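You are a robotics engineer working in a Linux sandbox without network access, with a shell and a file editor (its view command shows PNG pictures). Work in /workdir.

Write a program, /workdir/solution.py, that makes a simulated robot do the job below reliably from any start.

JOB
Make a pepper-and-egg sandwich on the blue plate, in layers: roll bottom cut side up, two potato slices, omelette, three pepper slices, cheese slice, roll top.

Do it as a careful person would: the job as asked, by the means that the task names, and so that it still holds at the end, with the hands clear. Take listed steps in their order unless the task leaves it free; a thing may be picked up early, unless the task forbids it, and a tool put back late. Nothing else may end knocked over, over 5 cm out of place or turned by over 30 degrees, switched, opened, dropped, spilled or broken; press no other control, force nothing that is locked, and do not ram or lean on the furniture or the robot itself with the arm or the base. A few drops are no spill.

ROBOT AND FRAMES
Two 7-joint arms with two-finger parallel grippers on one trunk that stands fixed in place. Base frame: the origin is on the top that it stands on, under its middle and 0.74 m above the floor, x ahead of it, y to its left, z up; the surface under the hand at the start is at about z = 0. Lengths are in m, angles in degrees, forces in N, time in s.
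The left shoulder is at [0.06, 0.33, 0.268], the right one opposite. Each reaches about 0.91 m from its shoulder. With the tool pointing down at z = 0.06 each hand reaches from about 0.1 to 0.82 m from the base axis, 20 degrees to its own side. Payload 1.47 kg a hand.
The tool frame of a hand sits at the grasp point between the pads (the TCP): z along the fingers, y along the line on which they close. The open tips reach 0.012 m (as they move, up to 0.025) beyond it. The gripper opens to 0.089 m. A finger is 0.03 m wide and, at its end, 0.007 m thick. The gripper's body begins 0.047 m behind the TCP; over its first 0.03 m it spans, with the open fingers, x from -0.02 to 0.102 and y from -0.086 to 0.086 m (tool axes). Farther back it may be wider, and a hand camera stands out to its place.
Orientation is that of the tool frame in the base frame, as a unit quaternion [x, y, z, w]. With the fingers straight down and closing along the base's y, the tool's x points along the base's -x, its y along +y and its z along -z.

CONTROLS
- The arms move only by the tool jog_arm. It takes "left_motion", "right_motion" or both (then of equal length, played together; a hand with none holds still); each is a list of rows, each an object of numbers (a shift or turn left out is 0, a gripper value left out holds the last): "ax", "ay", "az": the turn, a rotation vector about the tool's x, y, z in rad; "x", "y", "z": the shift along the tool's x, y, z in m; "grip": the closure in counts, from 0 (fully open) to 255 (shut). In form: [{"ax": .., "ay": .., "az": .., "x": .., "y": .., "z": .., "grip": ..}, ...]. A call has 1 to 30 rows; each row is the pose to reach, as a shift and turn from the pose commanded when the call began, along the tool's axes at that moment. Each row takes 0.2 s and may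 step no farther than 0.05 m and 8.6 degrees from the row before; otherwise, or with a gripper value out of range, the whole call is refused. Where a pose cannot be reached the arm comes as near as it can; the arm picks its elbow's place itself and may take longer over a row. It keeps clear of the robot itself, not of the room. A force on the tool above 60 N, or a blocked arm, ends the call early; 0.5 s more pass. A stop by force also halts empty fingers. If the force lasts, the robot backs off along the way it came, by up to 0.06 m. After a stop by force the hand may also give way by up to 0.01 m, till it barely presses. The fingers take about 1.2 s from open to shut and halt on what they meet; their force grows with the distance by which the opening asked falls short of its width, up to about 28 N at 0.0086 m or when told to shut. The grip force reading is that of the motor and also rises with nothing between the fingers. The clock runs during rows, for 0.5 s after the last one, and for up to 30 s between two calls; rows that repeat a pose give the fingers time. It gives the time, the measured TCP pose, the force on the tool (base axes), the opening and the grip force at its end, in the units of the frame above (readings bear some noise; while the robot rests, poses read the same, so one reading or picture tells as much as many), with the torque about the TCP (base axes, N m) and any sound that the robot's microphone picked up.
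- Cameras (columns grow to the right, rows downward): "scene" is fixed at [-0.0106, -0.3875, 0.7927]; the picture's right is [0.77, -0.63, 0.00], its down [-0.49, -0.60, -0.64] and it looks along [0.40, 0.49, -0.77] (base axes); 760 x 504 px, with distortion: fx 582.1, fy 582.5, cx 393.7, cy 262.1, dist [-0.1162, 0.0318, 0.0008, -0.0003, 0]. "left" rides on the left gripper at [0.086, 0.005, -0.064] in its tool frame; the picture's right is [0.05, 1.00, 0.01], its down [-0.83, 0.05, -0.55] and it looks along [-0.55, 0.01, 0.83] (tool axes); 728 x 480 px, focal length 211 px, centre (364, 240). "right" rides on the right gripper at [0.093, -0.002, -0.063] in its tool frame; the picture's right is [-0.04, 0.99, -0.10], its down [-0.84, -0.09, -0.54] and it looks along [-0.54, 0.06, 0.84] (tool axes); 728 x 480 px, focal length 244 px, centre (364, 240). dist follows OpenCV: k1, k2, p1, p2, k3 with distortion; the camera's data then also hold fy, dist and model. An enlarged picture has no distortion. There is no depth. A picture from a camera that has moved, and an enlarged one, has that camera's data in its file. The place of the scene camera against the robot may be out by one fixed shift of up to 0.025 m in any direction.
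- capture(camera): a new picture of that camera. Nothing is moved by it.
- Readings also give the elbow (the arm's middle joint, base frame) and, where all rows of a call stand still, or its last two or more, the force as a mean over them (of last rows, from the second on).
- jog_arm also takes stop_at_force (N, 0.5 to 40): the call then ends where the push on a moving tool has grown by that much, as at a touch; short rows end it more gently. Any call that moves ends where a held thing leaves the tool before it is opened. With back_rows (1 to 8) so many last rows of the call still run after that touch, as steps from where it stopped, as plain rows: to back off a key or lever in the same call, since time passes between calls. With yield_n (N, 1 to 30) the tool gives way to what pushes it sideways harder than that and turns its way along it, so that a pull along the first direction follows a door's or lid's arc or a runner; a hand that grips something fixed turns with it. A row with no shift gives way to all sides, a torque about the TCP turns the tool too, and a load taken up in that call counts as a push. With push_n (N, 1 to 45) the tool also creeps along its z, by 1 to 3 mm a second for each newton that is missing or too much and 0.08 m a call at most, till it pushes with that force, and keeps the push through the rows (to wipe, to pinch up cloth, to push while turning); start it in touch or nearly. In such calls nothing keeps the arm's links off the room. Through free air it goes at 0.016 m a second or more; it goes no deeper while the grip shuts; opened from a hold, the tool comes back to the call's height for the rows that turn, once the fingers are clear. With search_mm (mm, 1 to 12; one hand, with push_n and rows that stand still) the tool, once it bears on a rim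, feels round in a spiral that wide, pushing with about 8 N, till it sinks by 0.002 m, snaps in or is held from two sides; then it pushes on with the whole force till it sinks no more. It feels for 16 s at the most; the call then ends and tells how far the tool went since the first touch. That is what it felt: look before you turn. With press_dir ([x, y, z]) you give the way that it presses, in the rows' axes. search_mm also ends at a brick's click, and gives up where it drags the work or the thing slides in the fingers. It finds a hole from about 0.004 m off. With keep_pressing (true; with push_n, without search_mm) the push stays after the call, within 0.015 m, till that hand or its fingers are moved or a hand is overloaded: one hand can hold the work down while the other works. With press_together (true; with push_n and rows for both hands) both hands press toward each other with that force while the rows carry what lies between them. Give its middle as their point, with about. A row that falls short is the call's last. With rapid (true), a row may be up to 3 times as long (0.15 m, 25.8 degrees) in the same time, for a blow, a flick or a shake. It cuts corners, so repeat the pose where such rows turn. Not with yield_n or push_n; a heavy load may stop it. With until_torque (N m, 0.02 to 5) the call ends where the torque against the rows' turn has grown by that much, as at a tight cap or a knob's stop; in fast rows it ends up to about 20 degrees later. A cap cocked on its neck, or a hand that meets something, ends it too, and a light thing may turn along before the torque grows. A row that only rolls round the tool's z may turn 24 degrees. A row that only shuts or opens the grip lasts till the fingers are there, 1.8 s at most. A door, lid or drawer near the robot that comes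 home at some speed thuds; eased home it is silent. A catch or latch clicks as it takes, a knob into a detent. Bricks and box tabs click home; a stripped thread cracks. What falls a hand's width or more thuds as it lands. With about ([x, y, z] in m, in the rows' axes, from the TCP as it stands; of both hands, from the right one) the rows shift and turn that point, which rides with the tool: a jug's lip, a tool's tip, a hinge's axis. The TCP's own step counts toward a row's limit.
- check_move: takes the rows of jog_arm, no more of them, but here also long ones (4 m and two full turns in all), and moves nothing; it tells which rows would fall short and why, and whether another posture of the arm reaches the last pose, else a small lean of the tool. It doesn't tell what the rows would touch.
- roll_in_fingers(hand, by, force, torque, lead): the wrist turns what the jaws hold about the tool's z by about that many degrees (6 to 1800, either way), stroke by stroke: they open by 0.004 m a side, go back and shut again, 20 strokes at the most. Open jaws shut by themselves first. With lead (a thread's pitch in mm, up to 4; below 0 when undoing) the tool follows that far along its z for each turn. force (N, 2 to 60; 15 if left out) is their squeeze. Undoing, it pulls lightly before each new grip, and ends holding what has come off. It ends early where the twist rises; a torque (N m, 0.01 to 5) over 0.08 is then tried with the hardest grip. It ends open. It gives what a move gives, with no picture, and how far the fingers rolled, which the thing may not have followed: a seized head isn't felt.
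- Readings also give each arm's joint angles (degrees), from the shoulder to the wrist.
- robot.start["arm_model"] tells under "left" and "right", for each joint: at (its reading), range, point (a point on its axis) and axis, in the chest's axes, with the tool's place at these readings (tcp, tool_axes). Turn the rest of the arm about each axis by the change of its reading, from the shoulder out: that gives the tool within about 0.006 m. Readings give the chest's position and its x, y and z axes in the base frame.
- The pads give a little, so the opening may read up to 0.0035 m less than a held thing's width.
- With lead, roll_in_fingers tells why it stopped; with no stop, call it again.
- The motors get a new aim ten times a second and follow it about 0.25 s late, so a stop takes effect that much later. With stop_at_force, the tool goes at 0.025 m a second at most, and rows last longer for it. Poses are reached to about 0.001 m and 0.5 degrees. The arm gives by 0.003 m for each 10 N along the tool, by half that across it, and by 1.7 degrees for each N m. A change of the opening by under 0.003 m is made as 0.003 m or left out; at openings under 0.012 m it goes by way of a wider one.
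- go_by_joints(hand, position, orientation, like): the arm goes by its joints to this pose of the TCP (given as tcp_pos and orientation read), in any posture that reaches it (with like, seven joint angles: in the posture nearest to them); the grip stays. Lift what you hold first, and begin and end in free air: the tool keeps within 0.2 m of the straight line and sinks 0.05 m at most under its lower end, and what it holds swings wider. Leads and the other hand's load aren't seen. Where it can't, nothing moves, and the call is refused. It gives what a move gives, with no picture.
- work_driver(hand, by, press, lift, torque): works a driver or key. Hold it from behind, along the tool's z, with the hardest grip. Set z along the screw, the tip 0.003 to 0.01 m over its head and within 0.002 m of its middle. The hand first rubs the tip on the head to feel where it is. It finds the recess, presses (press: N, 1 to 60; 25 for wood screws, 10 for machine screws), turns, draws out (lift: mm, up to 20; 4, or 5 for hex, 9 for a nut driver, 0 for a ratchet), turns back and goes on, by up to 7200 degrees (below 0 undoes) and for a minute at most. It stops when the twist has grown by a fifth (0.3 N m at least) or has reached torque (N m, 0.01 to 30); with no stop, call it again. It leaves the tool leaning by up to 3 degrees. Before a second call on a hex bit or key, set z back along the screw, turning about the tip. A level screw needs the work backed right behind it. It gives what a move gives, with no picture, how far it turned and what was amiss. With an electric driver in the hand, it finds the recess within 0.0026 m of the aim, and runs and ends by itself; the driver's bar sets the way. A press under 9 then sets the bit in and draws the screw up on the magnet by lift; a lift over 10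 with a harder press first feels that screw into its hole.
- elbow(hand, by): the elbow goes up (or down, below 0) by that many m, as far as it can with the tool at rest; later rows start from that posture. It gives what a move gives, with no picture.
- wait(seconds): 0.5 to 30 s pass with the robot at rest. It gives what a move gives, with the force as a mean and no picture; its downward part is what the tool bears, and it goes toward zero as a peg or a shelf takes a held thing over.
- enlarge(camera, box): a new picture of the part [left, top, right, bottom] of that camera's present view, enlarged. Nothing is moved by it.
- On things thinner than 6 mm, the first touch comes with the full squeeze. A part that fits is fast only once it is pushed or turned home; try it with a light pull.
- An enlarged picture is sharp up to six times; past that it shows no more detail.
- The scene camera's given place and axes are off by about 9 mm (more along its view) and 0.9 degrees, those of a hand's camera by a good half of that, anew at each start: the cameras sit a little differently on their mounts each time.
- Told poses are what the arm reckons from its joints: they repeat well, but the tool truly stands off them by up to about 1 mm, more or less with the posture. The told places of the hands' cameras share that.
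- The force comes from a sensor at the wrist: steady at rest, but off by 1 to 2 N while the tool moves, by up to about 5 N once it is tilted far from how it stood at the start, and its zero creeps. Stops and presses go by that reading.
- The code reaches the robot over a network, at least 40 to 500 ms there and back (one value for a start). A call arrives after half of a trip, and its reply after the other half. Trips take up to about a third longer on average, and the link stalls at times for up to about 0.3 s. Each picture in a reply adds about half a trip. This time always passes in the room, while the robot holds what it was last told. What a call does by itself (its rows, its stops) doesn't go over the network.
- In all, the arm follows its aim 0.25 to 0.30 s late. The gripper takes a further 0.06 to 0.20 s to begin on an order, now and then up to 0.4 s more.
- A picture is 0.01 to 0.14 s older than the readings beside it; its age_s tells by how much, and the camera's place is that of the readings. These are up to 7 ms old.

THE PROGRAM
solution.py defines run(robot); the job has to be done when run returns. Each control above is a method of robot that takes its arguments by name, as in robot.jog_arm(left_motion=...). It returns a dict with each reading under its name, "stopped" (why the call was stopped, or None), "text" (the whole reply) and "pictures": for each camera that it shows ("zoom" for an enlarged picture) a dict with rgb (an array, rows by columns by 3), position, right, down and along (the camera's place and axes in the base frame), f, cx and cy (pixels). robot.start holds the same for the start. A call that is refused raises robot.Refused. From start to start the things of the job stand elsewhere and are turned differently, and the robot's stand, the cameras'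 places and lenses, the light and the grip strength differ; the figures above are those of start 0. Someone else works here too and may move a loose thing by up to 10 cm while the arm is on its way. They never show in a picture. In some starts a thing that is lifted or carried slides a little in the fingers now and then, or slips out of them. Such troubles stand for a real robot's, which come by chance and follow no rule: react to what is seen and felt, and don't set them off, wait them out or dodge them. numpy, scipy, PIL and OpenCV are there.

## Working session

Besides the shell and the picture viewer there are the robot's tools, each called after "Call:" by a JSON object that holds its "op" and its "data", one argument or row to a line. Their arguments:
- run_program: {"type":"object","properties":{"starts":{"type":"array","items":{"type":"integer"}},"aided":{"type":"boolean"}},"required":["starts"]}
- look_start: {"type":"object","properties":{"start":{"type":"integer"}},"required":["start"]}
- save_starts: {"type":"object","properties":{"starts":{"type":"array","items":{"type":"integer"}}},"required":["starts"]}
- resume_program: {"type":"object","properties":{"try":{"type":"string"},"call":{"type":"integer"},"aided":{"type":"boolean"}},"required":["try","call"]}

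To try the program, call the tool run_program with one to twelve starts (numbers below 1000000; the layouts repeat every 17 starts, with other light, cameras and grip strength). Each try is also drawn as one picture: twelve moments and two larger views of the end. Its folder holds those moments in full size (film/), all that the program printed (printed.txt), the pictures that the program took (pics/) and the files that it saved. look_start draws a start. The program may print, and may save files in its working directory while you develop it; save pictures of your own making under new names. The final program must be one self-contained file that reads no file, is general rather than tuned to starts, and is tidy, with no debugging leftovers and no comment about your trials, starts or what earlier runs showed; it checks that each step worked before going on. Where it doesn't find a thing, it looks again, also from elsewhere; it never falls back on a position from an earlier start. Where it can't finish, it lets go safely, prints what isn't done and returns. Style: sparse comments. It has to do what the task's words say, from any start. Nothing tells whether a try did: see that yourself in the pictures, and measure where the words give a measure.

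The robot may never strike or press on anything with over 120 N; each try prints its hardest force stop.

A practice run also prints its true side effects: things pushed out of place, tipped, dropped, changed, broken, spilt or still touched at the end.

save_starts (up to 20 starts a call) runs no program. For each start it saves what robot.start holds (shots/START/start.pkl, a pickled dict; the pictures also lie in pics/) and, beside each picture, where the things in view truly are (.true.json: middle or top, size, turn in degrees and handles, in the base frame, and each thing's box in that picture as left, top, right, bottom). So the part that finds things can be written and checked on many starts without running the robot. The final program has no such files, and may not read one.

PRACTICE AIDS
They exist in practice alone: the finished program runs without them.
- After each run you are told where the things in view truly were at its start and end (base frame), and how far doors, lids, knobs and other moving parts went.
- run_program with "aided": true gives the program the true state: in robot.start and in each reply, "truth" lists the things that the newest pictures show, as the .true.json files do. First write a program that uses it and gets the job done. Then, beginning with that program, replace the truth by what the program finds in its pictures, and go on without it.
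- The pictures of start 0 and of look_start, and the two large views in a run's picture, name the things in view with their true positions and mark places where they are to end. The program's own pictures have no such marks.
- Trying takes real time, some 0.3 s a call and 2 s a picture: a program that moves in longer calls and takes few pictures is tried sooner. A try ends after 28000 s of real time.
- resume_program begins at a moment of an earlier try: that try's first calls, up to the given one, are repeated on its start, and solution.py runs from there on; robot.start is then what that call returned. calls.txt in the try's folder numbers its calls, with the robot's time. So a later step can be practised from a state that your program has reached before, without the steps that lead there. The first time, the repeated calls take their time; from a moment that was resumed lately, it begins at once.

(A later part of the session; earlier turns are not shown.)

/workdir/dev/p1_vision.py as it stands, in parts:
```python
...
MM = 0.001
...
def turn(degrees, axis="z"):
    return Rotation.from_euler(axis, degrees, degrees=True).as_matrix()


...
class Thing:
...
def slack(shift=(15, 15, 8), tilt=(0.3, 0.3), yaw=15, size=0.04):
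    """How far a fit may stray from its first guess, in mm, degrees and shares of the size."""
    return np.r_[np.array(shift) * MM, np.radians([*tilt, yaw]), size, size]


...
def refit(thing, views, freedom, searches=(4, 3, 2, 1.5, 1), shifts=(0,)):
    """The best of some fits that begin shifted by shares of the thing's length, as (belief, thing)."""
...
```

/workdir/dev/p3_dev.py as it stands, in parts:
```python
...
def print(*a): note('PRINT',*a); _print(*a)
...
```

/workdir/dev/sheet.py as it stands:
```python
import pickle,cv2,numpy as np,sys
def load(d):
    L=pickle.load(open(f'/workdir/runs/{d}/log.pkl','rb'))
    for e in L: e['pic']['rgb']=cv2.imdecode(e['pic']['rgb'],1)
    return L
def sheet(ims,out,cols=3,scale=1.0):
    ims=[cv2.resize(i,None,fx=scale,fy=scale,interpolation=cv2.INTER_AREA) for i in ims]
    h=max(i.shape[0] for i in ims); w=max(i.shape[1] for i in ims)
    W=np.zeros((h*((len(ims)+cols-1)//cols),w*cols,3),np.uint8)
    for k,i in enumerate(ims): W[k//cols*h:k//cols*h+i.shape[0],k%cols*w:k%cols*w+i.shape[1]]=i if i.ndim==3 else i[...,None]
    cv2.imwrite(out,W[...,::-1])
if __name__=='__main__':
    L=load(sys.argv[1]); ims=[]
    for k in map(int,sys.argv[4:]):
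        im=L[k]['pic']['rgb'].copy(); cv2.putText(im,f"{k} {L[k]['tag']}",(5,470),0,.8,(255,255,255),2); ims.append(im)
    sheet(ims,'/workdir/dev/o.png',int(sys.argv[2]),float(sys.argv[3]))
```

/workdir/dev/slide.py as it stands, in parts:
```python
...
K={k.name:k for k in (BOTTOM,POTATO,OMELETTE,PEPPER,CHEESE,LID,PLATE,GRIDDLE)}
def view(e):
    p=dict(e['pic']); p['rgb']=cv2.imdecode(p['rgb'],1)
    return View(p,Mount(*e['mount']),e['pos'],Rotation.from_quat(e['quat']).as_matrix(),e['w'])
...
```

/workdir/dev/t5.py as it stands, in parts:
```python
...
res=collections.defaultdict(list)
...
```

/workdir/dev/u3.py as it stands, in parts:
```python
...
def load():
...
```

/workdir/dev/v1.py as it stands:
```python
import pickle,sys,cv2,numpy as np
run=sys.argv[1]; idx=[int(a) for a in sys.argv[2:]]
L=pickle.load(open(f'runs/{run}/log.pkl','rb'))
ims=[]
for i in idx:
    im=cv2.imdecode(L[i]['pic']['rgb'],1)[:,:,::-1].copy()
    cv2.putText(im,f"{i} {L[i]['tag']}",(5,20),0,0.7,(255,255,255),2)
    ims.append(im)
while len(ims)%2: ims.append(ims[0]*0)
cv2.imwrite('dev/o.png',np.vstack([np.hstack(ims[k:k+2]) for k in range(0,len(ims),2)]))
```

View /workdir/dev/o.png

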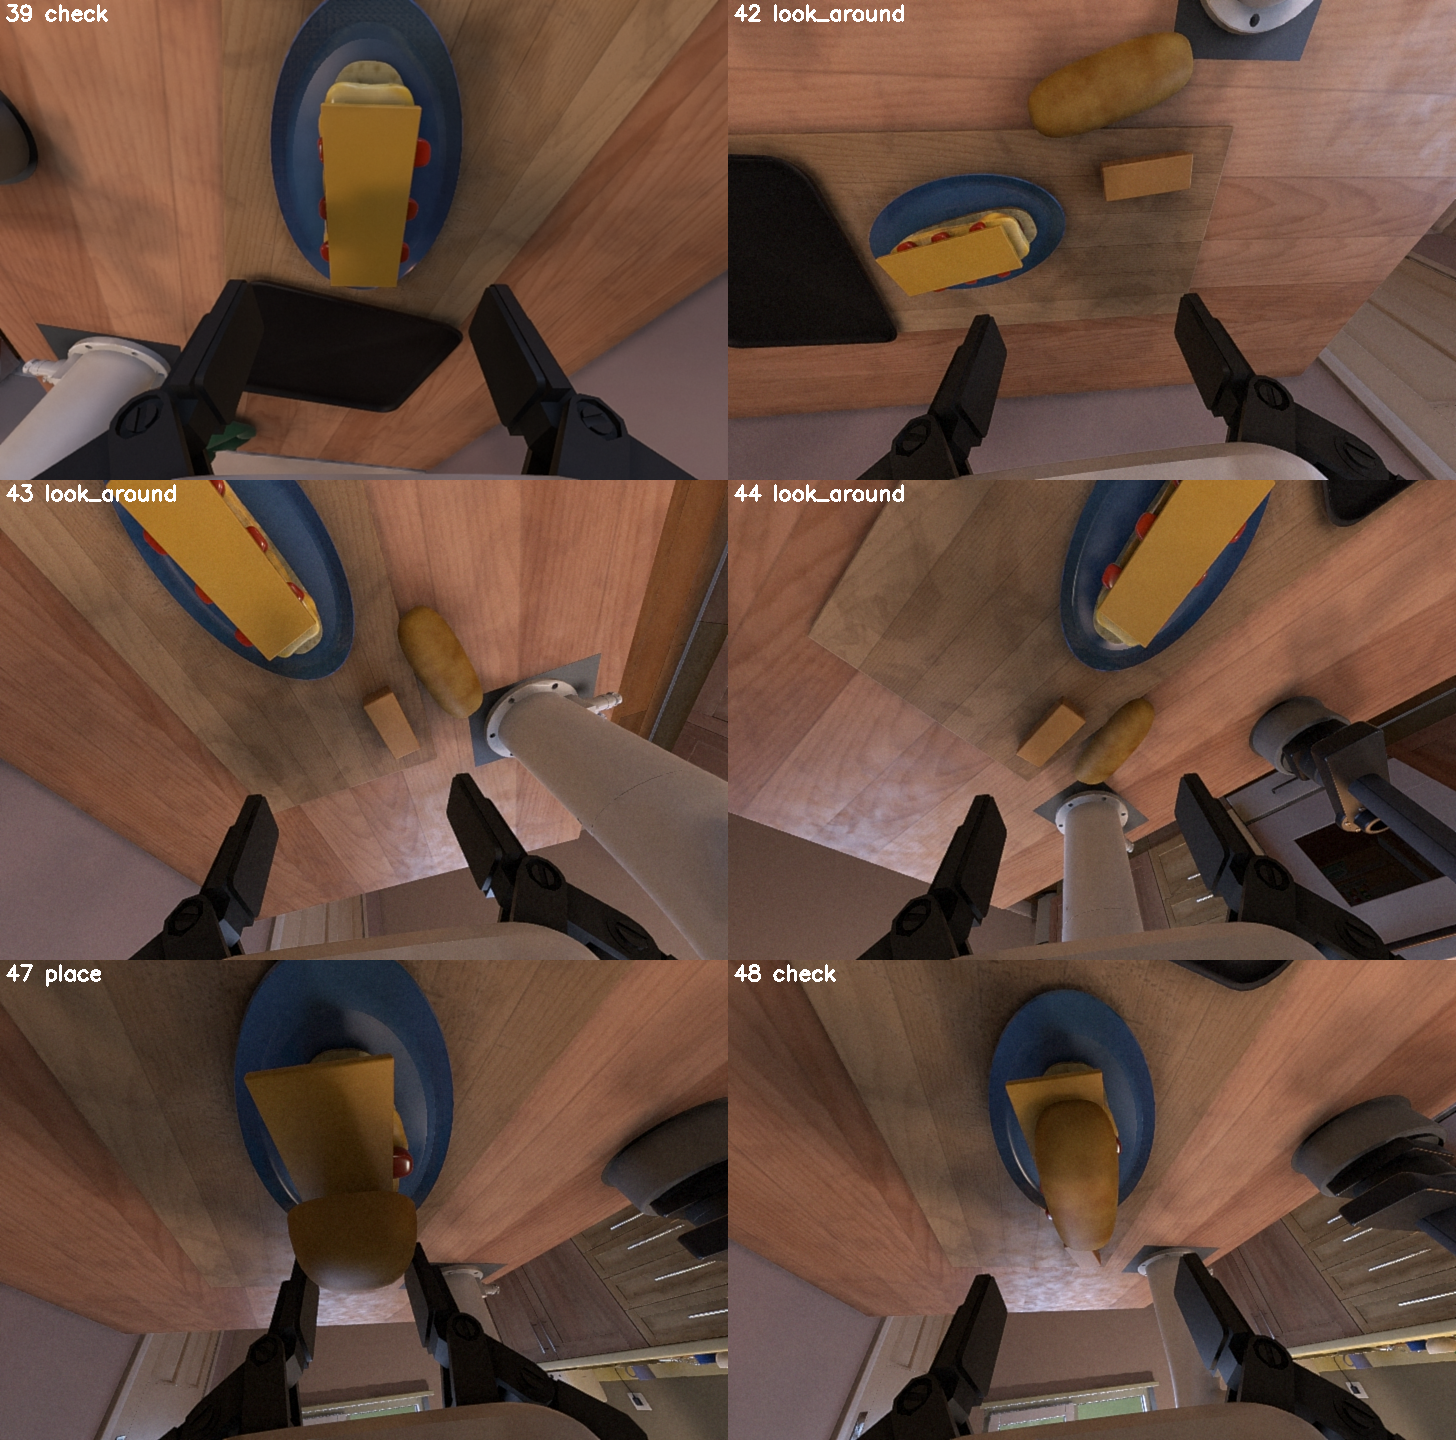

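```bash
cd /workdir; grep -n "cheese slice\|roll top\|PRINT\|carry\|feel\|pinch" runs/083_start612000/notes.txt | tail -50 | cut -c1-170; python3 - <<'E'
import pickle
L=pickle.load(open('/workdir/runs/083_start612000/log.pkl','rb'))
print([(i,l['tag']) for i,l in enumerate(L)][36:])
E
```

```text
96:  carry [-0.1 0.1 -0.3] t349.6 [330.1 -154.8 112.1] w18.4/16.3 g7.2 Fz0.2
97:  carry [-0.2 0.2 -0.4] t352.7 [311.4 48.3 111.7] w18.4/16.3 g6.7 Fz-0.1
99:  carry [-0.4 -0.7 -0.1] t358.8 [311.8 48.5 111.6] w18.4/16.3 g6.1 Fz0.4
100:  carry [0.1 0.6 0.4] t360.4 [312.3 49.8 95.0] w18.4/16.3 g6.6 Fz0.2
101:  feel True left [0.2 -0.1 7.5] t362.9 [312.4 49.1 86.1] w18.4/16.3 g7.0 Fz0.7
105:  feel True left [0.3 0.7 2.7] t386.8 [446.0 -176.9 39.9] w33.6/33.8 g0.0 Fz0.5
109:  pinch 15.7 True t391.1 [446.0 -177.4 42.7] w18.4/15.7 g7.3 Fz0.1 right [-24  14  44 140 -17  31 -63]
111:  carry [0.0 -0.1 -0.3] t395.9 [445.9 -177.3 113.0] w18.4/15.7 g6.8 Fz0.0
112:  carry [0.7 0.2 -0.6] t399.2 [321.8 14.7 112.4] w18.4/15.7 g7.2 Fz0.1
114:  carry [-0.3 -0.6 0.2] t405.4 [320.6 13.7 112.6] w18.4/15.7 g7.6 Fz-0.2
115:  carry [-0.8 0.7 -0.1] t406.9 [320.1 15.0 95.3] w18.4/15.7 g7.8 Fz0.3
116:  feel True left [0.1 0.0 7.6] t409.6 [321.0 14.3 87.0] w18.4/15.7 g7.8 Fz0.0
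119:  #36 confirm b0.85 v1.0 d[0.0 -0.6 0.1] cheese slice [245.0 243.1 38.5] y107 t0 s[127.0 50.2]
120:  feel True left [0.2 0.6 6.3] t434.1 [245.2 243.7 65.5] w24.8/25.0 g0.0 Fz1.2
121:  feel False left [0.3 0.7 0.5] t439.5 [245.3 243.8 58.8] w64.8/64.3 g0.1 Fz0.3
122:  #37 confirm b0.86 v1.0 d[-0.2 -0.1 0.3] cheese slice [245.2 242.9 38.1] y107 t0 s[127.6 50.2]
125:  pinch 47.0 True t442.7 [245.3 243.8 58.8] w49.6/47.0 g7.0 Fz0.2 right [ 61  38  13  94 -11  50 -28]
127:  carry [-0.4 -0.2 0.6] t447.1 [244.9 243.5 110.8] w49.6/47.0 g6.7 Fz0.0
128:  carry [0.4 -0.1 0.1] t450.2 [311.8 48.5 110.9] w49.6/47.0 g6.9 Fz-0.3
130:  carry [0.3 0.5 -0.1] t451.8 [311.7 49.1 100.6] w49.6/47.0 g6.5 Fz0.1
131:  feel True left [0.1 0.5 6.9] t454.5 [311.5 49.1 91.6] w49.6/47.0 g6.4 Fz1.0
132:  #39 check b0.75 v1.0 d[-1.3 0.1 0.6] cheese slice [312.0 47.3 71.3] y106 t0 s[125.0 50.4]
134:  #40 confirm b0.75 v1.0 d[-1.1 -0.3 -0.1] roll top [169.1 212.3 20.3] y90 t10 s[158.5 57.5]
135:  feel True left [-0.5 -0.0 3.2] t481.8 [168.4 212.3 24.7] w72.0/72.1 g0.0 Fz1.0
136:  #41 confirm b0.69 v1.0 d[0.0 0.3 -0.1] roll top [168.8 212.4 20.2] y90 t10 s[158.9 57.6]
140:  pinch 49.3 True t489.3 [167.2 212.1 30.6] w49.6/49.3 g1.0 Fz0.5 right [  55   35   29  109  -39   44 -162]
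146:    b0.77  roll top [168.1 213.6 14.3] y91 t6 s[159.2 58.0]
154:    b0.66 S cheese slice [312.0 47.3 71.3] y106 t0 s[125.0 50.4]
155:PRINT Trying again: the roll top slipped out of the fingers.
157:  #45 confirm b0.74 v1.0 d[0.6 -0.3 -0.0] roll top [168.4 214.2 14.3] y91 t6 s[159.3 57.8]
158:  feel True left [-1.2 0.4 9.5] t537.5 [167.1 214.6 25.0] w72.0/72.0 g0.5 Fz1.2
159:  #46 confirm b0.73 v1.0 d[-0.4 -0.1 0.1] roll top [168.5 213.7 14.4] y91 t6 s[160.2 57.8]
162:  pinch 46.2 True t542.0 [166.6 214.1 31.5] w46.8/46.2 g2.6 Fz3.1 right [ 84  31  -3 109  -8  39  -4]
164:  carry [-0.5 0.7 0.6] t547.3 [165.7 214.7 126.5] w46.8/46.2 g2.0 Fz-0.6
170:    b0.72  roll top [280.8 141.7 63.0] y104 t29 s[160.3 59.2]
178:    b0.43 S cheese slice [312.0 47.3 71.3] y106 t0 s[125.0 50.4]
179:PRINT Trying again: the roll top slipped out of the fingers.
181:  #50 confirm b0.83 v1.0 d[1.0 0.3 -0.1] roll top [280.3 142.4 62.5] y104 t29 s[160.4 58.7]
182:  feel False left [-0.4 0.2 0.6] t607.6 [278.0 149.7 64.8] w66.4/66.2 g0.0 Fz0.8
183:  #51 confirm b0.77 v0.9 d[0.7 0.1 0.5] roll top [280.0 143.3 62.6] y104 t29 s[161.9 59.5]
186:  pinch 47.3 True t612.0 [278.2 152.0 71.3] w48.8/47.3 g2.6 Fz1.1 left [-128   29  157  179    4   14  -50]
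188:  carry [0.3 0.8 -0.1] t617.0 [277.4 153.4 151.1] w48.8/47.3 g2.5 Fz-0.3
189:  carry [0.3 0.2 0.3] t619.8 [382.9 72.8 151.4] w48.8/47.3 g2.4 Fz-0.8
190:  #52 is_gone b0.53 v0.7 d[0.0 -0.6 -0.4] cheese slice [312.6 47.5 70.9] y106 t0 s[125.0 50.4]
191:  carry [-0.1 -0.0 0.5] t621.7 [310.3 52.3 151.9] w48.8/47.3 g2.4 Fz-0.7
192:  carry [-0.1 -0.1 -0.3] t624.0 [310.3 52.2 108.4] w48.8/47.3 g2.2 Fz-0.8
193:  feel True left [0.9 -0.2 6.9] t626.7 [311.3 52.1 99.6] w48.8/47.3 g2.3 Fz0.6
194:  #53 check b0.82 v1.0 d[1.4 0.8 -0.4] roll top [311.4 48.9 86.9] y106 t0 s[160.4 59.1]
203:   S cheese slice [312.0 47.3 71.3] y106 t0 s[125.0 50.4]
204:   S roll top [311.4 48.9 86.9] y106 t0 s[160.4 59.1]
[(36, 'confirm'), (37, 'confirm'), (38, 'place'), (39, 'check'), (40, 'confirm'), (41, 'confirm'), (42, 'look_around'), (43, 'look_around'), (44, 'look_around'), (45, 'confirm'), (46, 'confirm'), (47, 'look_around'), (48, 'look_around'), (49, 'look_around'), (50, 'confirm'), (51, 'confirm'), (52, 'place'), (53, 'check')]
```

```bash
cd /workdir; python3 dev/v1.py 083_start612000 47 48 49 50 52 53
```

```text
(no output)
```

View /workdir/dev/o.png

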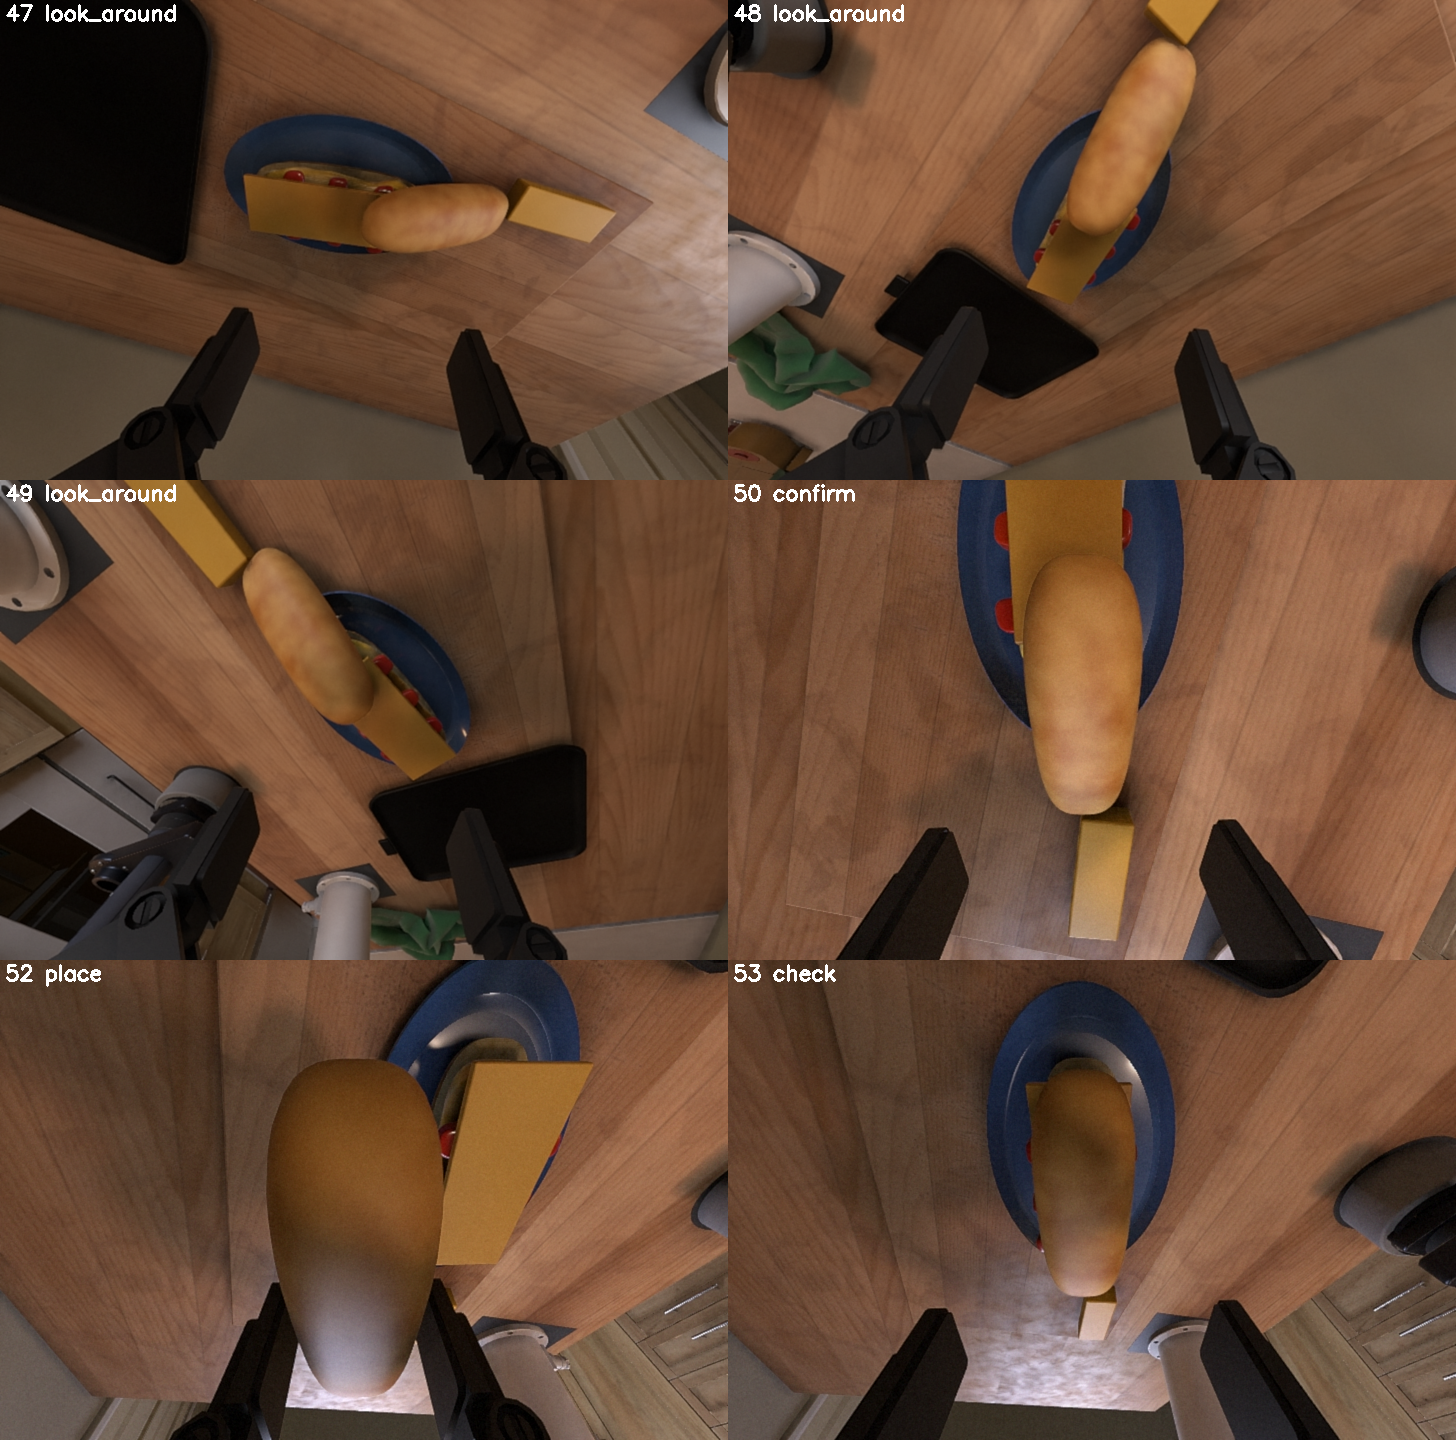

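```bash
cd /workdir; cat dev/slide.py | head -60; cat dev/common.py | head -40; ls -d runs/* | wc -l; ls runs/*/log.pkl | wc -l; ls runs/*/log.pkl | sed 's/runs.//; s/_.*//' | uniq -c | tr '\n' ' '
```

```text
import pickle,glob,sys,cv2,numpy as np,time
from multiprocessing import Pool
from p1_vision import *
K={k.name:k for k in (BOTTOM,POTATO,OMELETTE,PEPPER,CHEESE,LID,PLATE,GRIDDLE)}
def view(e):
    p=dict(e['pic']); p['rgb']=cv2.imdecode(p['rgb'],1)
    return View(p,Mount(*e['mount']),e['pos'],Rotation.from_quat(e['quat']).as_matrix(),e['w'])
SH=np.arange(-6,7)*0.09
def allfits(t,v,tag):
    out=[]
    for s in SH:
        g=replace(t,pos=t.pos+s*t.size[0]*t.rot[:,0])
        if tag=='check': fit([g],[v],[slack((5,5,1),(1,1),5,0.005)],(4,3,2,1.5,1))
        else: fit([g],[v],[slack((4,4,0.7),(0.5,0.5),4,0.02)],(3,2,1.5,1))
        out.append((belief(g,[v]),np.linalg.norm(g.pos-t.pos),support(g,[v])[1]))
    return np.array(out)
def work(f):
    rng=np.random.default_rng(1); L=pickle.load(open(f,'rb')); res=[]
    for i,e in enumerate(L):
        if e['tag'] not in('confirm','check') or not e['fits'] or 'mount' not in e: continue
        n,pos,rot,size=e['fits'][0]; t=Thing(K[n],pos,rot,size); v=view(e)
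        tag=e['tag'] if e['tag']=='check' else ('c1' if e['w']>0.086 else 'c2')
        a=allfits(t,v,tag)
        d=rng.choice([-1,1])*rng.uniform(0.012,0.6*size[0])
        b=allfits(replace(t,pos=pos+d*rot[:,0]+rng.uniform(-.003,.003)*rot[:,1]),v,tag)
        res.append((f.split('/')[-2],i,tag,n,a,d,b))
    return res
if __name__=='__main__':
    fs=[f for f in sorted(glob.glob('../runs/*/log.pkl'))][-int(sys.argv[1]):]
    t=time.time()
    with Pool(2) as p: R=sum(p.map(work,fs,1),[])
    pickle.dump(R,open('slide.pkl','wb')); print(len(R),time.time()-t)
import sys,glob,os,time
sys.path.insert(0,'/workdir/dev')
from sheet import *
for f in sorted(glob.glob('/workdir/dev/p[12]_*.py')): exec(compile(open(f).read(),f,'exec'))
np.set_printoptions(precision=1,suppress=True,linewidth=200)
NAMES={'roll bottom':BOTTOM,'potato slice':POTATO,'omelette':OMELETTE,'roasted pepper slice':PEPPER,'cheese slice':CHEESE,'roll top':LID,'blue oval plate':PLATE,'black griddle':GRIDDLE}
def views_of(L):
    M={};V=[]
    for e in L:
        p=e['pic']; R=Rotation.from_quat(e['quat']).as_matrix(); C=np.c_[p['right'],p['down'],p['along']]
        if e['side'] not in M: M[e['side']]=Mount(R.T@(p['position']-e['pos']),R.T@C); M[e['side']+'0']=replace(M[e['side']])
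        m0=M[e['side']+'0']; R=C@m0.rot.T; pos=p['position']-R@m0.pos
        v=View(p,M[e['side']],pos,R,e['w']); v.raw=p['rgb']; v.e=e; V.append(v)
    return V,M
def truths(L):
    out=[]
    for e in L:
        for t in e['truth']:
            if t['name'] in NAMES and not any(o.kind is NAMES[t['name']] and np.linalg.norm(o.pos-t['centre'])<.004 for o in out):
                o=lying(NAMES[t['name']],t['centre'],t['yaw'],t['size']); o.ttilt=t['tilt']; out.append(o)
    return out
def draw(v,things,k=1):
    im=cv2.resize(v.raw,None,fx=k,fy=k,interpolation=cv2.INTER_CUBIC); m=cv2.resize(v.free,None,fx=k,fy=k)
    im[m==0]=im[m==0]//2+np.uint8([0,0,70])
    for t in things:
        for p in outline(t,v)[1]: cv2.circle(im,tuple(int(round((x+.5)*k-.5)) for x in p),1,(0,255,0),-1)
    return im
295
133
      3 004       1 005      12 006       3 007       6 018       2 022      12 023       4 024       3 025       6 026       6 027       6 028       9 029       5 030       4 031       5 032       2 034       1 037       8 042       6 048       1 053       3 063       8 072       2 075       4 076       4 078       4 080       3 083 
```

```bash
cd /workdir/dev; cat > swing.py <<'E'
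import pickle,glob,sys,cv2,numpy as np,time
from multiprocessing import Pool
from p1_vision import *
from slide import view,K
PIT=np.arange(-50,51,10)
def work(f):
    L=pickle.load(open(f,'rb')); res=[]
    for i,e in enumerate(L):
        c=L[i-1]
        if e['tag']!='place' or c['tag']!='confirm' or not c['fits'] or 'mount' not in e: continue
        n,pos,rot,size=c['fits'][0]; vc=view(c); v=view(e)
        held=Thing(K[n],vc.tool_rot.T@(pos-vc.tool_pos)*[1,0,1],vc.tool_rot.T@rot,size)
        out=[]
        for p in PIT:
            t=replace(held,pos=v.tool_pos+v.tool_rot@held.pos,rot=v.tool_rot@turn(p,'y')@held.rot)
            b,t=refit(t,[v],slack((3,1,3),(2,6),2,0.01),(5,3,2,1.5,1))
            r=Rotation.from_matrix(v.tool_rot.T@t.rot@held.rot.T).as_rotvec(degrees=True)
            d=v.tool_rot.T@(t.pos-v.tool_pos)-held.pos
            out.append((b,r[1],d[0]/MM,d[2]/MM))
        res.append((f.split('/')[-2],i,n,np.array(out)))
    return res
if __name__=='__main__':
    fs=[f for f in sorted(glob.glob('../runs/*/log.pkl'))][-int(sys.argv[1]):]
    t=time.time()
    with Pool(2) as p: R=sum(p.map(work,fs,1),[])
    pickle.dump(R,open('swing.pkl','wb')); print(len(R),time.time()-t)
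E
timeout 550 python3 swing.py 75; python3 - <<'E'
import pickle,numpy as np
R=pickle.load(open('/workdir/dev/swing.pkl','rb'))
np.set_printoptions(precision=2,suppress=True,linewidth=200)
for n in sorted({r[2] for r in R}):
    A=[]
    for r in R:
        if r[2]!=n: continue
        o=r[3]; k=np.argmax(o[:,0]-0.002*np.abs(o[:,1])); A.append((*o[k],o[5,0],o[5,1]))
        if abs(o[k,1])>7 or o[k,0]<0.45: print('  ',r[0],r[1],n,o[k],'zero',o[5])
    A=np.array(A); print(n,len(A),'b',np.percentile(A[:,0],[0,10,50]),'pitch',np.percentile(A[:,1],[0,10,50,90,100]),'dx',np.percentile(A[:,2],[0,10,50,90,100]),'dz',np.percentile(A[:,3],[0,10,50,90,100]))
E
```

```text
565 26.31265902519226
   032_start65 179 cheese slice [ 0.55 51.39  2.01  0.98] zero [ 0.07 -0.53 -0.76  0.36]
cheese slice 54 b [0.55 0.73 0.84] pitch [-1.11 -0.42  0.05  0.7  51.39] dx [-2.52 -1.79 -0.04  0.78  3.2 ] dz [-1.49 -0.59  0.04  0.63  1.26]
omelette 60 b [0.69 0.75 0.8 ] pitch [-5.01 -1.75 -0.74  0.21  6.08] dx [-3.69 -1.91 -1.04 -0.37  2.47] dz [0.46 1.46 2.67 3.63 4.22]
   030_start43 35 pepper slice [ 0.85  7.42 -3.32 -1.36] zero [ 0.85  7.42 -3.32 -1.36]
   030_start50 31 pepper slice [  0.9  -15.76   6.74   3.2 ] zero [  0.71 -10.23   5.49   1.88]
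   030_start50 40 pepper slice [ 0.92  7.02 -3.7  -2.51] zero [ 0.55 -8.03  2.85  0.62]
   030_start50 49 pepper slice [ 0.91  8.74 -3.46 -1.96] zero [ 0.58 -2.61  0.64  0.91]
   030_start59 31 pepper slice [ 0.77 11.22 -3.32 -2.68] zero [ 0.65  6.45 -2.87 -0.72]
   030_start59 40 pepper slice [ 0.92 -9.22 -2.25  0.55] zero [ 0.91 -7.31 -1.37 -0.54]
   030_start62 45 pepper slice [  0.76 -10.33  -3.79   2.32] zero [ 0.75 -5.46 -2.16 -0.13]
   031_start62 26 pepper slice [  0.67 -16.86  -3.45  -1.07] zero [ 0.6   1.8  -0.76  1.52]
   031_start62 74 pepper slice [ 0.87 -7.75  0.34  3.2 ] zero [ 0.83 -5.1   1.12  1.76]
   031_start62 92 pepper slice [ 0.45 11.97 -0.64  1.1 ] zero [ 0.45 11.97 -0.64  1.1 ]
   031_start63 63 pepper slice [  0.73 -31.4   -2.75  -2.83] zero [ 0.58  0.99 -0.12 -0.41]
   031_start66 74 pepper slice [ 0.91  8.68 -2.78 -0.99] zero [ 0.91  7.9  -3.3  -0.41]
   032_start60 69 pepper slice [  0.93 -17.04  -3.82  -1.25] zero [ 0.84  0.76 -1.18  1.42]
   034_start64 40 pepper slice [  0.85 -19.11  -5.66   0.66] zero [ 0.74  0.92 -1.7   1.3 ]
   072_start340004 26 pepper slice [  0.77 -32.72  -2.62  -2.67] zero [0.67 3.45 0.35 2.09]
   072_start340004 30 pepper slice [  0.81 -29.32  -3.95  -1.16] zero [0.68 5.27 0.22 2.48]
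   075_start911003 34 pepper slice [ 0.78 -8.73 -1.42  4.68] zero [ 0.76  0.81 -0.16  3.42]
pepper slice 176 b [0.45 0.74 0.88] pitch [-32.72  -3.41  -0.12   2.01  11.97] dx [-5.66 -2.89 -1.43 -0.13  6.74] dz [-2.83  0.17  1.5   2.81  4.68]
   028_start41 23 potato slice [ 0.88 -8.26  4.26  0.52] zero [ 0.85  0.38  0.42 -0.27]
   028_start43 19 potato slice [ 0.91 -8.79  3.18  1.19] zero [ 0.83  0.15 -0.57  0.18]
   028_start43 23 potato slice [ 0.84 -8.39  2.82  2.15] zero [ 0.74  0.19 -0.75  1.07]
   028_start45 24 potato slice [ 0.67 -9.83  1.58  1.77] zero [ 0.58 -0.17 -0.8  -0.08]
   028_start47 23 potato slice [ 0.77 -7.9   3.1   1.16] zero [ 0.7   0.14 -0.51 -0.12]
   028_start59 19 potato slice [ 0.85 -8.49  4.24  0.22] zero [ 0.79  0.65 -0.11 -0.11]
   028_start59 23 potato slice [  0.85 -10.37   3.09   3.2 ] zero [0.78 0.38 0.2  1.01]
   029_start60 14 potato slice [ 0.87 -8.67  3.22  1.95] zero [ 0.85  0.23 -0.3   0.78]
   029_start60 18 potato slice [ 0.86 -9.5   2.87  1.82] zero [ 0.83 -0.07 -0.99  0.68]
   029_start61 14 potato slice [  0.88 -11.38  -2.61  -2.13] zero [ 0.76 -0.17  0.2  -0.06]
   029_start62 19 potato slice [ 0.74 -9.2   3.46  2.04] zero [ 0.64  0.14 -0.15  0.74]
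   029_start63 14 potato slice [ 0.9  -8.9   4.34  0.9 ] zero [0.83 0.23 0.1  0.07]
   029_start63 18 potato slice [ 0.85 -8.88  3.39  1.2 ] zero [ 0.77  0.25  0.05 -0.23]
   029_start64 18 potato slice [ 0.83 -7.66  2.89  1.38] zero [ 0.75  0.21 -0.52  0.06]
   029_start64 22 potato slice [  0.77 -10.8    0.93   3.53] zero [ 0.73 -0.13  0.94  0.47]
   029_start65 18 potato slice [ 0.72 -8.3   2.67  2.64] zero [ 0.66  0.17 -0.46  1.07]
   029_start66 18 potato slice [  0.84 -10.85   2.08   4.12] zero [ 0.81  0.07 -0.6   1.96]
   029_start67 14 potato slice [  0.84 -16.53   1.53   1.33] zero [0.78 0.45 0.14 0.04]
   029_start68 14 potato slice [ 0.85 -8.51  3.82  0.46] zero [ 0.8  -0.16  0.09 -0.34]
   029_start68 18 potato slice [  0.84 -11.64   2.14   3.26] zero [ 0.82 -0.74 -0.44  1.06]
   030_start43 14 potato slice [ 0.9  -8.76  3.37  1.54] zero [ 0.82  0.21 -0.28  0.44]
   030_start43 18 potato slice [ 0.85 -8.34  2.86  2.21] zero [ 0.75  0.22 -0.7   1.11]
   030_start50 14 potato slice [ 0.83 -7.92  3.37  0.31] zero [ 0.78  0.65 -0.3  -0.69]
   030_start50 18 potato slice [ 0.84 -7.67  3.49  1.01] zero [ 0.82 -0.12 -1.16  0.8 ]
   030_start59 14 potato slice [ 0.88 -7.96  3.85  0.17] zero [ 0.85 -0.18  0.06 -0.45]
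   030_start59 18 potato slice [  0.85 -10.84   3.15   3.09] zero [0.78 0.03 0.53 0.69]
   030_start62 23 potato slice [  0.7  -23.97   1.56  -1.72] zero [0.5  1.2  0.66 0.66]
   030_start66 18 potato slice [  0.85 -12.35   1.49   3.86] zero [ 0.82 -0.   -0.85  1.84]
   031_start59 18 potato slice [  0.86 -10.8    2.71   2.59] zero [0.81 0.14 0.05 0.29]
   031_start62 18 potato slice [  0.73 -20.54   2.8   -2.23] zero [0.54 2.61 1.37 0.52]
   031_start63 14 potato slice [ 0.91 -8.9   4.44  1.  ] zero [0.85 0.29 0.14 0.19]
   031_start63 18 potato slice [ 0.85 -9.09  3.28  1.48] zero [ 0.77  0.37  0.27 -0.27]
   031_start66 22 potato slice [ 0.85 -9.39  2.95  2.61] zero [ 0.8  -0.08 -0.83  1.45]
   032_start61 23 potato slice [  0.89 -23.18   0.43   1.13] zero [ 0.82 -7.42 -1.61 -2.64]
   032_start61 32 potato slice [  0.9  -20.62   2.8   -2.54] zero [ 0.76  2.39 -0.25 -0.76]
   032_start65 36 potato slice [ 0.72 -7.76  2.41  2.4 ] zero [ 0.63  0.02 -0.81  1.18]
   032_start65 45 potato slice [0.75 9.67 1.62 2.45] zero [ 0.61  0.94 -0.33  0.39]
   032_start67 23 potato slice [  0.84 -12.57   2.96   0.9 ] zero [0.79 0.4  0.37 0.07]
   032_start68 23 potato slice [ 0.84 -8.59  4.    0.57] zero [ 0.78 -0.23  0.19 -0.2 ]
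   032_start68 36 potato slice [  0.84 -11.51   1.91   3.19] zero [ 0.81 -0.78 -1.02  1.27]
   032_start68 45 potato slice [ 0.85 -7.63  3.85  1.37] zero [ 0.78  3.83 -0.64  0.3 ]
   034_start64 22 potato slice [ 0.87 -7.42  2.6   1.84] zero [ 0.79  0.54 -0.61  0.43]
   034_start64 26 potato slice [  0.77 -10.78   1.02   3.22] zero [ 0.74 -0.03  0.75  0.32]
   034_start65 24 potato slice [ 0.71 -8.7   2.91  2.56] zero [ 0.66 -0.13 -0.24  0.98]
   037_start73421 18 potato slice [  0.83 -10.75   2.06   3.42] zero [ 0.76 -0.04 -0.49  1.24]
   053_start204 14 potato slice [  0.84 -18.84  -0.64   4.82] zero [ 0.79  0.57 -0.21  0.87]
   053_start204 22 potato slice [ 0.86 -8.65  2.43  2.3 ] zero [ 0.79 -0.59 -1.29  1.33]
   063_start459745 18 potato slice [ 0.77 -9.15  3.17  2.03] zero [ 0.72 -0.42 -0.81  0.79]
   063_start73421 22 potato slice [  0.8  -11.37   2.17   3.21] zero [ 0.76 -0.39 -0.16  0.98]
   063_start800897 19 potato slice [  0.82 -10.07   3.11   0.91] zero [ 0.75 -0.27 -0.44 -0.05]
   072_start340000 14 potato slice [  0.78 -26.81   1.42  -2.63] zero [ 0.7  -1.24  0.27 -0.67]
   072_start340000 18 potato slice [  0.84 -11.01   2.04   3.45] zero [ 0.76 -0.06 -0.76  1.25]
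   072_start340001 14 potato slice [ 0.91 -7.6   3.27  0.42] zero [ 0.89  0.16 -0.41 -0.31]
   072_start340002 18 potato slice [  0.89 -17.69   1.34  -2.51] zero [ 0.79 -0.5  -0.9   0.06]
   072_start340002 22 potato slice [ 0.86 -7.5   3.25  1.05] zero [ 0.79 -0.03 -0.68  0.28]
   072_start340003 18 potato slice [ 0.86 -9.26  4.26  1.05] zero [ 0.79 -0.25  0.02  0.36]
   072_start340004 14 potato slice [ 0.86 -8.49  3.84 -0.21] zero [ 0.83 -0.65 -0.09 -0.56]
   072_start340004 18 potato slice [ 0.86 -8.8   3.76  0.84] zero [ 0.83 -0.26 -0.22  0.17]
   072_start340005 14 potato slice [ 0.87 -9.04  3.31  1.03] zero [ 0.82  0.18 -0.04 -0.16]
   072_start340006 14 potato slice [ 0.89 -7.97  3.12  1.82] zero [ 0.87 -0.26 -0.23  1.15]
   075_start775640 14 potato slice [ 0.89 -7.55  2.51  1.61] zero [ 0.87  0.   -0.6   0.69]
   075_start775640 18 potato slice [ 0.87 -8.97  2.76  2.62] zero [ 0.83 -0.12 -1.14  1.51]
   076_start27154 26 potato slice [ 0.79 -8.4   3.65  0.72] zero [ 0.75  0.44 -0.17  0.42]
   076_start775640 22 potato slice [ 0.86 -8.58  2.86  2.75] zero [ 0.8  -0.03 -1.04  1.67]
   076_start86912 22 potato slice [ 0.88 -9.76  3.81  1.04] zero [ 0.85 -0.26 -0.19 -0.11]
   083_start340000 18 potato slice [ 0.84 -7.99  1.64 -1.26] zero [ 0.84 -7.99  1.64 -1.26]
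   083_start612000 14 potato slice [ 0.76 -7.02  0.64 -0.53] zero [ 0.74 -5.99  1.4  -1.22]
   083_start612000 18 potato slice [ 0.9  -9.67  3.28  1.99] zero [ 0.85 -0.2  -0.96  0.8 ]
   083_start612004 19 potato slice [ 0.83 -7.85  3.84  0.92] zero [0.77 0.28 0.28 0.19]
potato slice 115 b [0.67 0.74 0.85] pitch [-26.81 -11.46  -7.9    1.71   9.67] dx [-2.61 -0.34  1.73  3.79  4.44] dz [-3.01 -1.41  0.84  2.95  4.82]
   028_start41 15 roll bottom [ 0.76 -7.66 -2.63 14.  ] zero [ 0.76 -7.66 -2.63 14.  ]
   028_start45 15 roll bottom [  0.82 -31.13   0.61   0.86] zero [ 0.6  -2.   -1.1   4.99]
   028_start47 19 roll bottom [  0.86 -28.5   -4.77  -2.21] zero [ 0.81 -4.29 -5.15  9.09]
   028_start50 10 roll bottom [  0.81 -37.97   3.47  -0.06] zero [ 0.64 -0.35  0.56  5.6 ]
   028_start59 10 roll bottom [ 0.88 -7.1  -2.52 12.52] zero [ 0.88 -7.1  -2.52 12.52]
   029_start61 10 roll bottom [  0.84 -27.86  -3.11  -1.86] zero [ 0.61 -0.53 -0.7   3.22]
   029_start62 10 roll bottom [  0.87 -27.29  -0.22   0.39] zero [0.6  1.02 0.92 1.17]
   029_start63 10 roll bottom [ 0.85 -7.01 -2.25 11.45] zero [ 0.85 -7.01 -2.25 11.45]
   029_start64 14 roll bottom [  0.89 -19.45  -2.66   4.44] zero [ 0.84 -7.65 -3.54 12.47]
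   029_start66 10 roll bottom [ 0.76 -7.74 -2.12 11.85] zero [ 0.76 -7.74 -2.12 11.85]
   030_start50 10 roll bottom [  0.88 -17.33  -2.8    3.44] zero [ 0.84 -6.61 -3.17 11.55]
   030_start59 10 roll bottom [ 0.87 -7.38 -2.65 11.54] zero [ 0.87 -7.38 -2.65 11.54]
   030_start66 10 roll bottom [ 0.73 -7.65 -2.34 12.21] zero [ 0.73 -7.65 -2.34 12.21]
   031_start59 10 roll bottom [ 0.89 -7.2  -2.25 11.96] zero [ 0.89 -7.2  -2.25 11.96]
   031_start62 10 roll bottom [  0.87 -26.53  -0.27   0.12] zero [ 0.81 -6.32 -3.17 12.19]
   031_start63 10 roll bottom [ 0.85 -7.75 -2.29 11.48] zero [ 0.85 -7.75 -2.29 11.48]
   031_start66 10 roll bottom [ 0.78 -7.83 -1.87 12.48] zero [ 0.78 -7.83 -1.87 12.48]
   032_start61 10 roll bottom [  0.84 -34.58  -0.93  -2.71] zero [ 0.65 -1.17 -0.92  3.37]
   032_start65 10 roll bottom [ 0.87 -7.81 -3.12 13.01] zero [ 0.87 -7.81 -3.12 13.01]
   032_start65 19 roll bottom [ 0.87 -8.99 -0.62 13.66] zero [ 0.87 -8.99 -0.62 13.66]
   034_start64 14 roll bottom [  0.88 -20.19  -2.97   4.06] zero [ 0.83 -7.6  -3.92 12.66]
   034_start65 10 roll bottom [  0.82 -29.38   0.12   1.41] zero [ 0.75 -7.59 -3.8  13.66]
   034_start65 16 roll bottom [ 0.85 -7.49 -3.19 12.15] zero [ 0.85 -7.49 -3.19 12.15]
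   037_start73421 10 roll bottom [ 0.84 -7.22 -2.56 11.56] zero [ 0.84 -7.22 -2.56 11.56]
   042_start29 24 roll bottom [  0.7  -42.92   1.85   0.29] zero [ 0.48 -4.27 -3.35  7.69]
   042_start32 10 roll bottom [ 0.82 -7.58 -2.58 13.08] zero [ 0.82 -7.58 -2.58 13.08]
   042_start39 10 roll bottom [ 0.88 -7.88  2.56 11.85] zero [ 0.88 -7.88  2.56 11.85]
   042_start47 14 roll bottom [ 0.86 -7.96 -3.42 13.06] zero [ 0.86 -7.96 -3.42 13.06]
   042_start67 10 roll bottom [  0.78 -30.36   2.48  -0.04] zero [ 0.53 -2.94  0.06  3.71]
   042_start73421 10 roll bottom [  0.7  -10.9   -1.45  10.85] zero [  0.7  -10.9   -1.45  10.85]
   048_start22 14 roll bottom [  0.91 -42.85  -2.62  -1.96] zero [ 0.61 -0.96  6.27 -2.22]
   048_start28 10 roll bottom [ 0.8  -8.18 -0.48 13.2 ] zero [ 0.8  -8.18 -0.48 13.2 ]
   048_start29 19 roll bottom [  0.7  -18.26   1.05   8.12] zero [ 0.61 -0.03  0.55  2.72]
   048_start45 10 roll bottom [  0.78 -32.33   2.65   1.9 ] zero [ 0.53 -2.44 -0.4   6.17]
   048_start47 14 roll bottom [ 0.85 -7.84 -4.7  13.07] zero [ 0.85 -7.84 -4.7  13.07]
   048_start66 10 roll bottom [ 0.58 10.25  5.09 -2.53] zero [ 0.53 -1.8   1.15  1.38]
   053_start204 10 roll bottom [  0.75 -24.98  -3.87   5.21] zero [ 0.63  1.83  1.32 -0.49]
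   063_start459745 10 roll bottom [ 0.85 -9.89  0.29 13.68] zero [ 0.85 -9.89  0.29 13.68]
   063_start73421 10 roll bottom [ 0.78 -7.47 -2.48 13.21] zero [ 0.78 -7.47 -2.48 13.21]
   072_start340004 10 roll bottom [  0.88 -19.61  -0.48  -3.12] zero [ 0.84 -3.73 -1.39  6.01]
   076_start911003 10 roll bottom [  0.88 -24.26  -1.84  -2.05] zero [ 0.76 -4.15 -3.02  9.  ]
   083_start612000 10 roll bottom [  0.91 -18.15   0.07  -2.69] zero [ 0.88 -3.94 -1.4   5.87]
roll bottom 76 b [0.55 0.75 0.87] pitch [-42.92 -28.94  -7.21  -3.32  10.25] dx [-4.91 -3.95 -2.25  1.16  8.  ] dz [-3.12 -1.91  8.24 13.06 14.  ]
   028_start47 85 roll top [ 0.8  -7.2  -1.48 10.29] zero [ 0.8  -7.2  -1.48 10.29]
   029_start61 42 roll top [  0.43 -13.52   1.61   2.37] zero [ 0.4  -2.41 -0.19  4.29]
   029_start64 50 roll top [  0.67 -20.43   4.29   3.92] zero [ 0.53 -2.81 -1.19  5.81]
   029_start65 46 roll top [ 0.56 18.91  2.01 -0.32] zero [ 0.51 -4.71 -0.53  7.58]
   032_start67 101 roll top [ 0.63 -9.81  2.56  3.69] zero [ 0.61 -5.84  1.24  3.99]
   034_start64 62 roll top [ 0.74 -7.86 -0.27 10.97] zero [ 0.74 -7.86 -0.27 10.97]
   034_start64 68 roll top [  0.67 -19.75   4.43   3.79] zero [ 0.62 -4.9  -0.58  7.39]
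   042_start10 14 roll top [  0.64 -21.84   3.09   4.13] zero [ 0.58 -4.08 -1.61  6.88]
   042_start29 32 roll top [  0.63 -18.7    2.84   3.36] zero [ 0.53 -7.75 -1.44  8.58]
   042_start45 19 roll top [ 0.73 -8.8  -1.26 11.2 ] zero [ 0.73 -8.8  -1.26 11.2 ]
   048_start28 14 roll top [  0.7  -24.34   6.81  -1.  ] zero [ 0.64 -4.85 -0.34  7.49]
   048_start29 23 roll top [  0.61 -19.69   4.09   4.12] zero [ 0.53 -7.91 -0.11  8.37]
   083_start340000 47 roll top [ 0.44 -3.34 -0.95  0.62] zero [ 0.44 -3.34 -0.95  0.62]
   083_start612000 52 roll top [  0.67 -16.56   3.63  -0.56] zero [ 0.56 -7.82  0.74  4.53]
roll top 84 b [0.43 0.54 0.73] pitch [-24.34  -9.51  -4.58  -3.29  18.91] dx [-3.61 -1.62 -0.5   1.89  6.81] dz [-1.    3.46  6.39  9.38 12.76]
```

```bash
cd /workdir; cat > dev/v2.py <<'E'
import pickle,sys,cv2,numpy as np
ims=[]
for a in sys.argv[1:]:
    run,i=a.split(':'); i=int(i)
    L=pickle.load(open(f'runs/{run}/log.pkl','rb'))
    im=cv2.imdecode(L[i]['pic']['rgb'],1)[:,:,::-1][:,160:570].copy()
    cv2.putText(im,f"{a} {L[i]['tag']}",(5,20),0,0.6,(255,255,255),2)
    ims.append(im)
while len(ims)%3: ims.append(ims[0]*0)
cv2.imwrite('dev/o.png',np.vstack([np.hstack(ims[k:k+3]) for k in range(0,len(ims),3)]))
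E
python3 dev/v2.py 029_start61:42 029_start65:46 032_start65:179 083_start340000:47 083_start340000:46 048_start66:10
```

```text
(no output)
```

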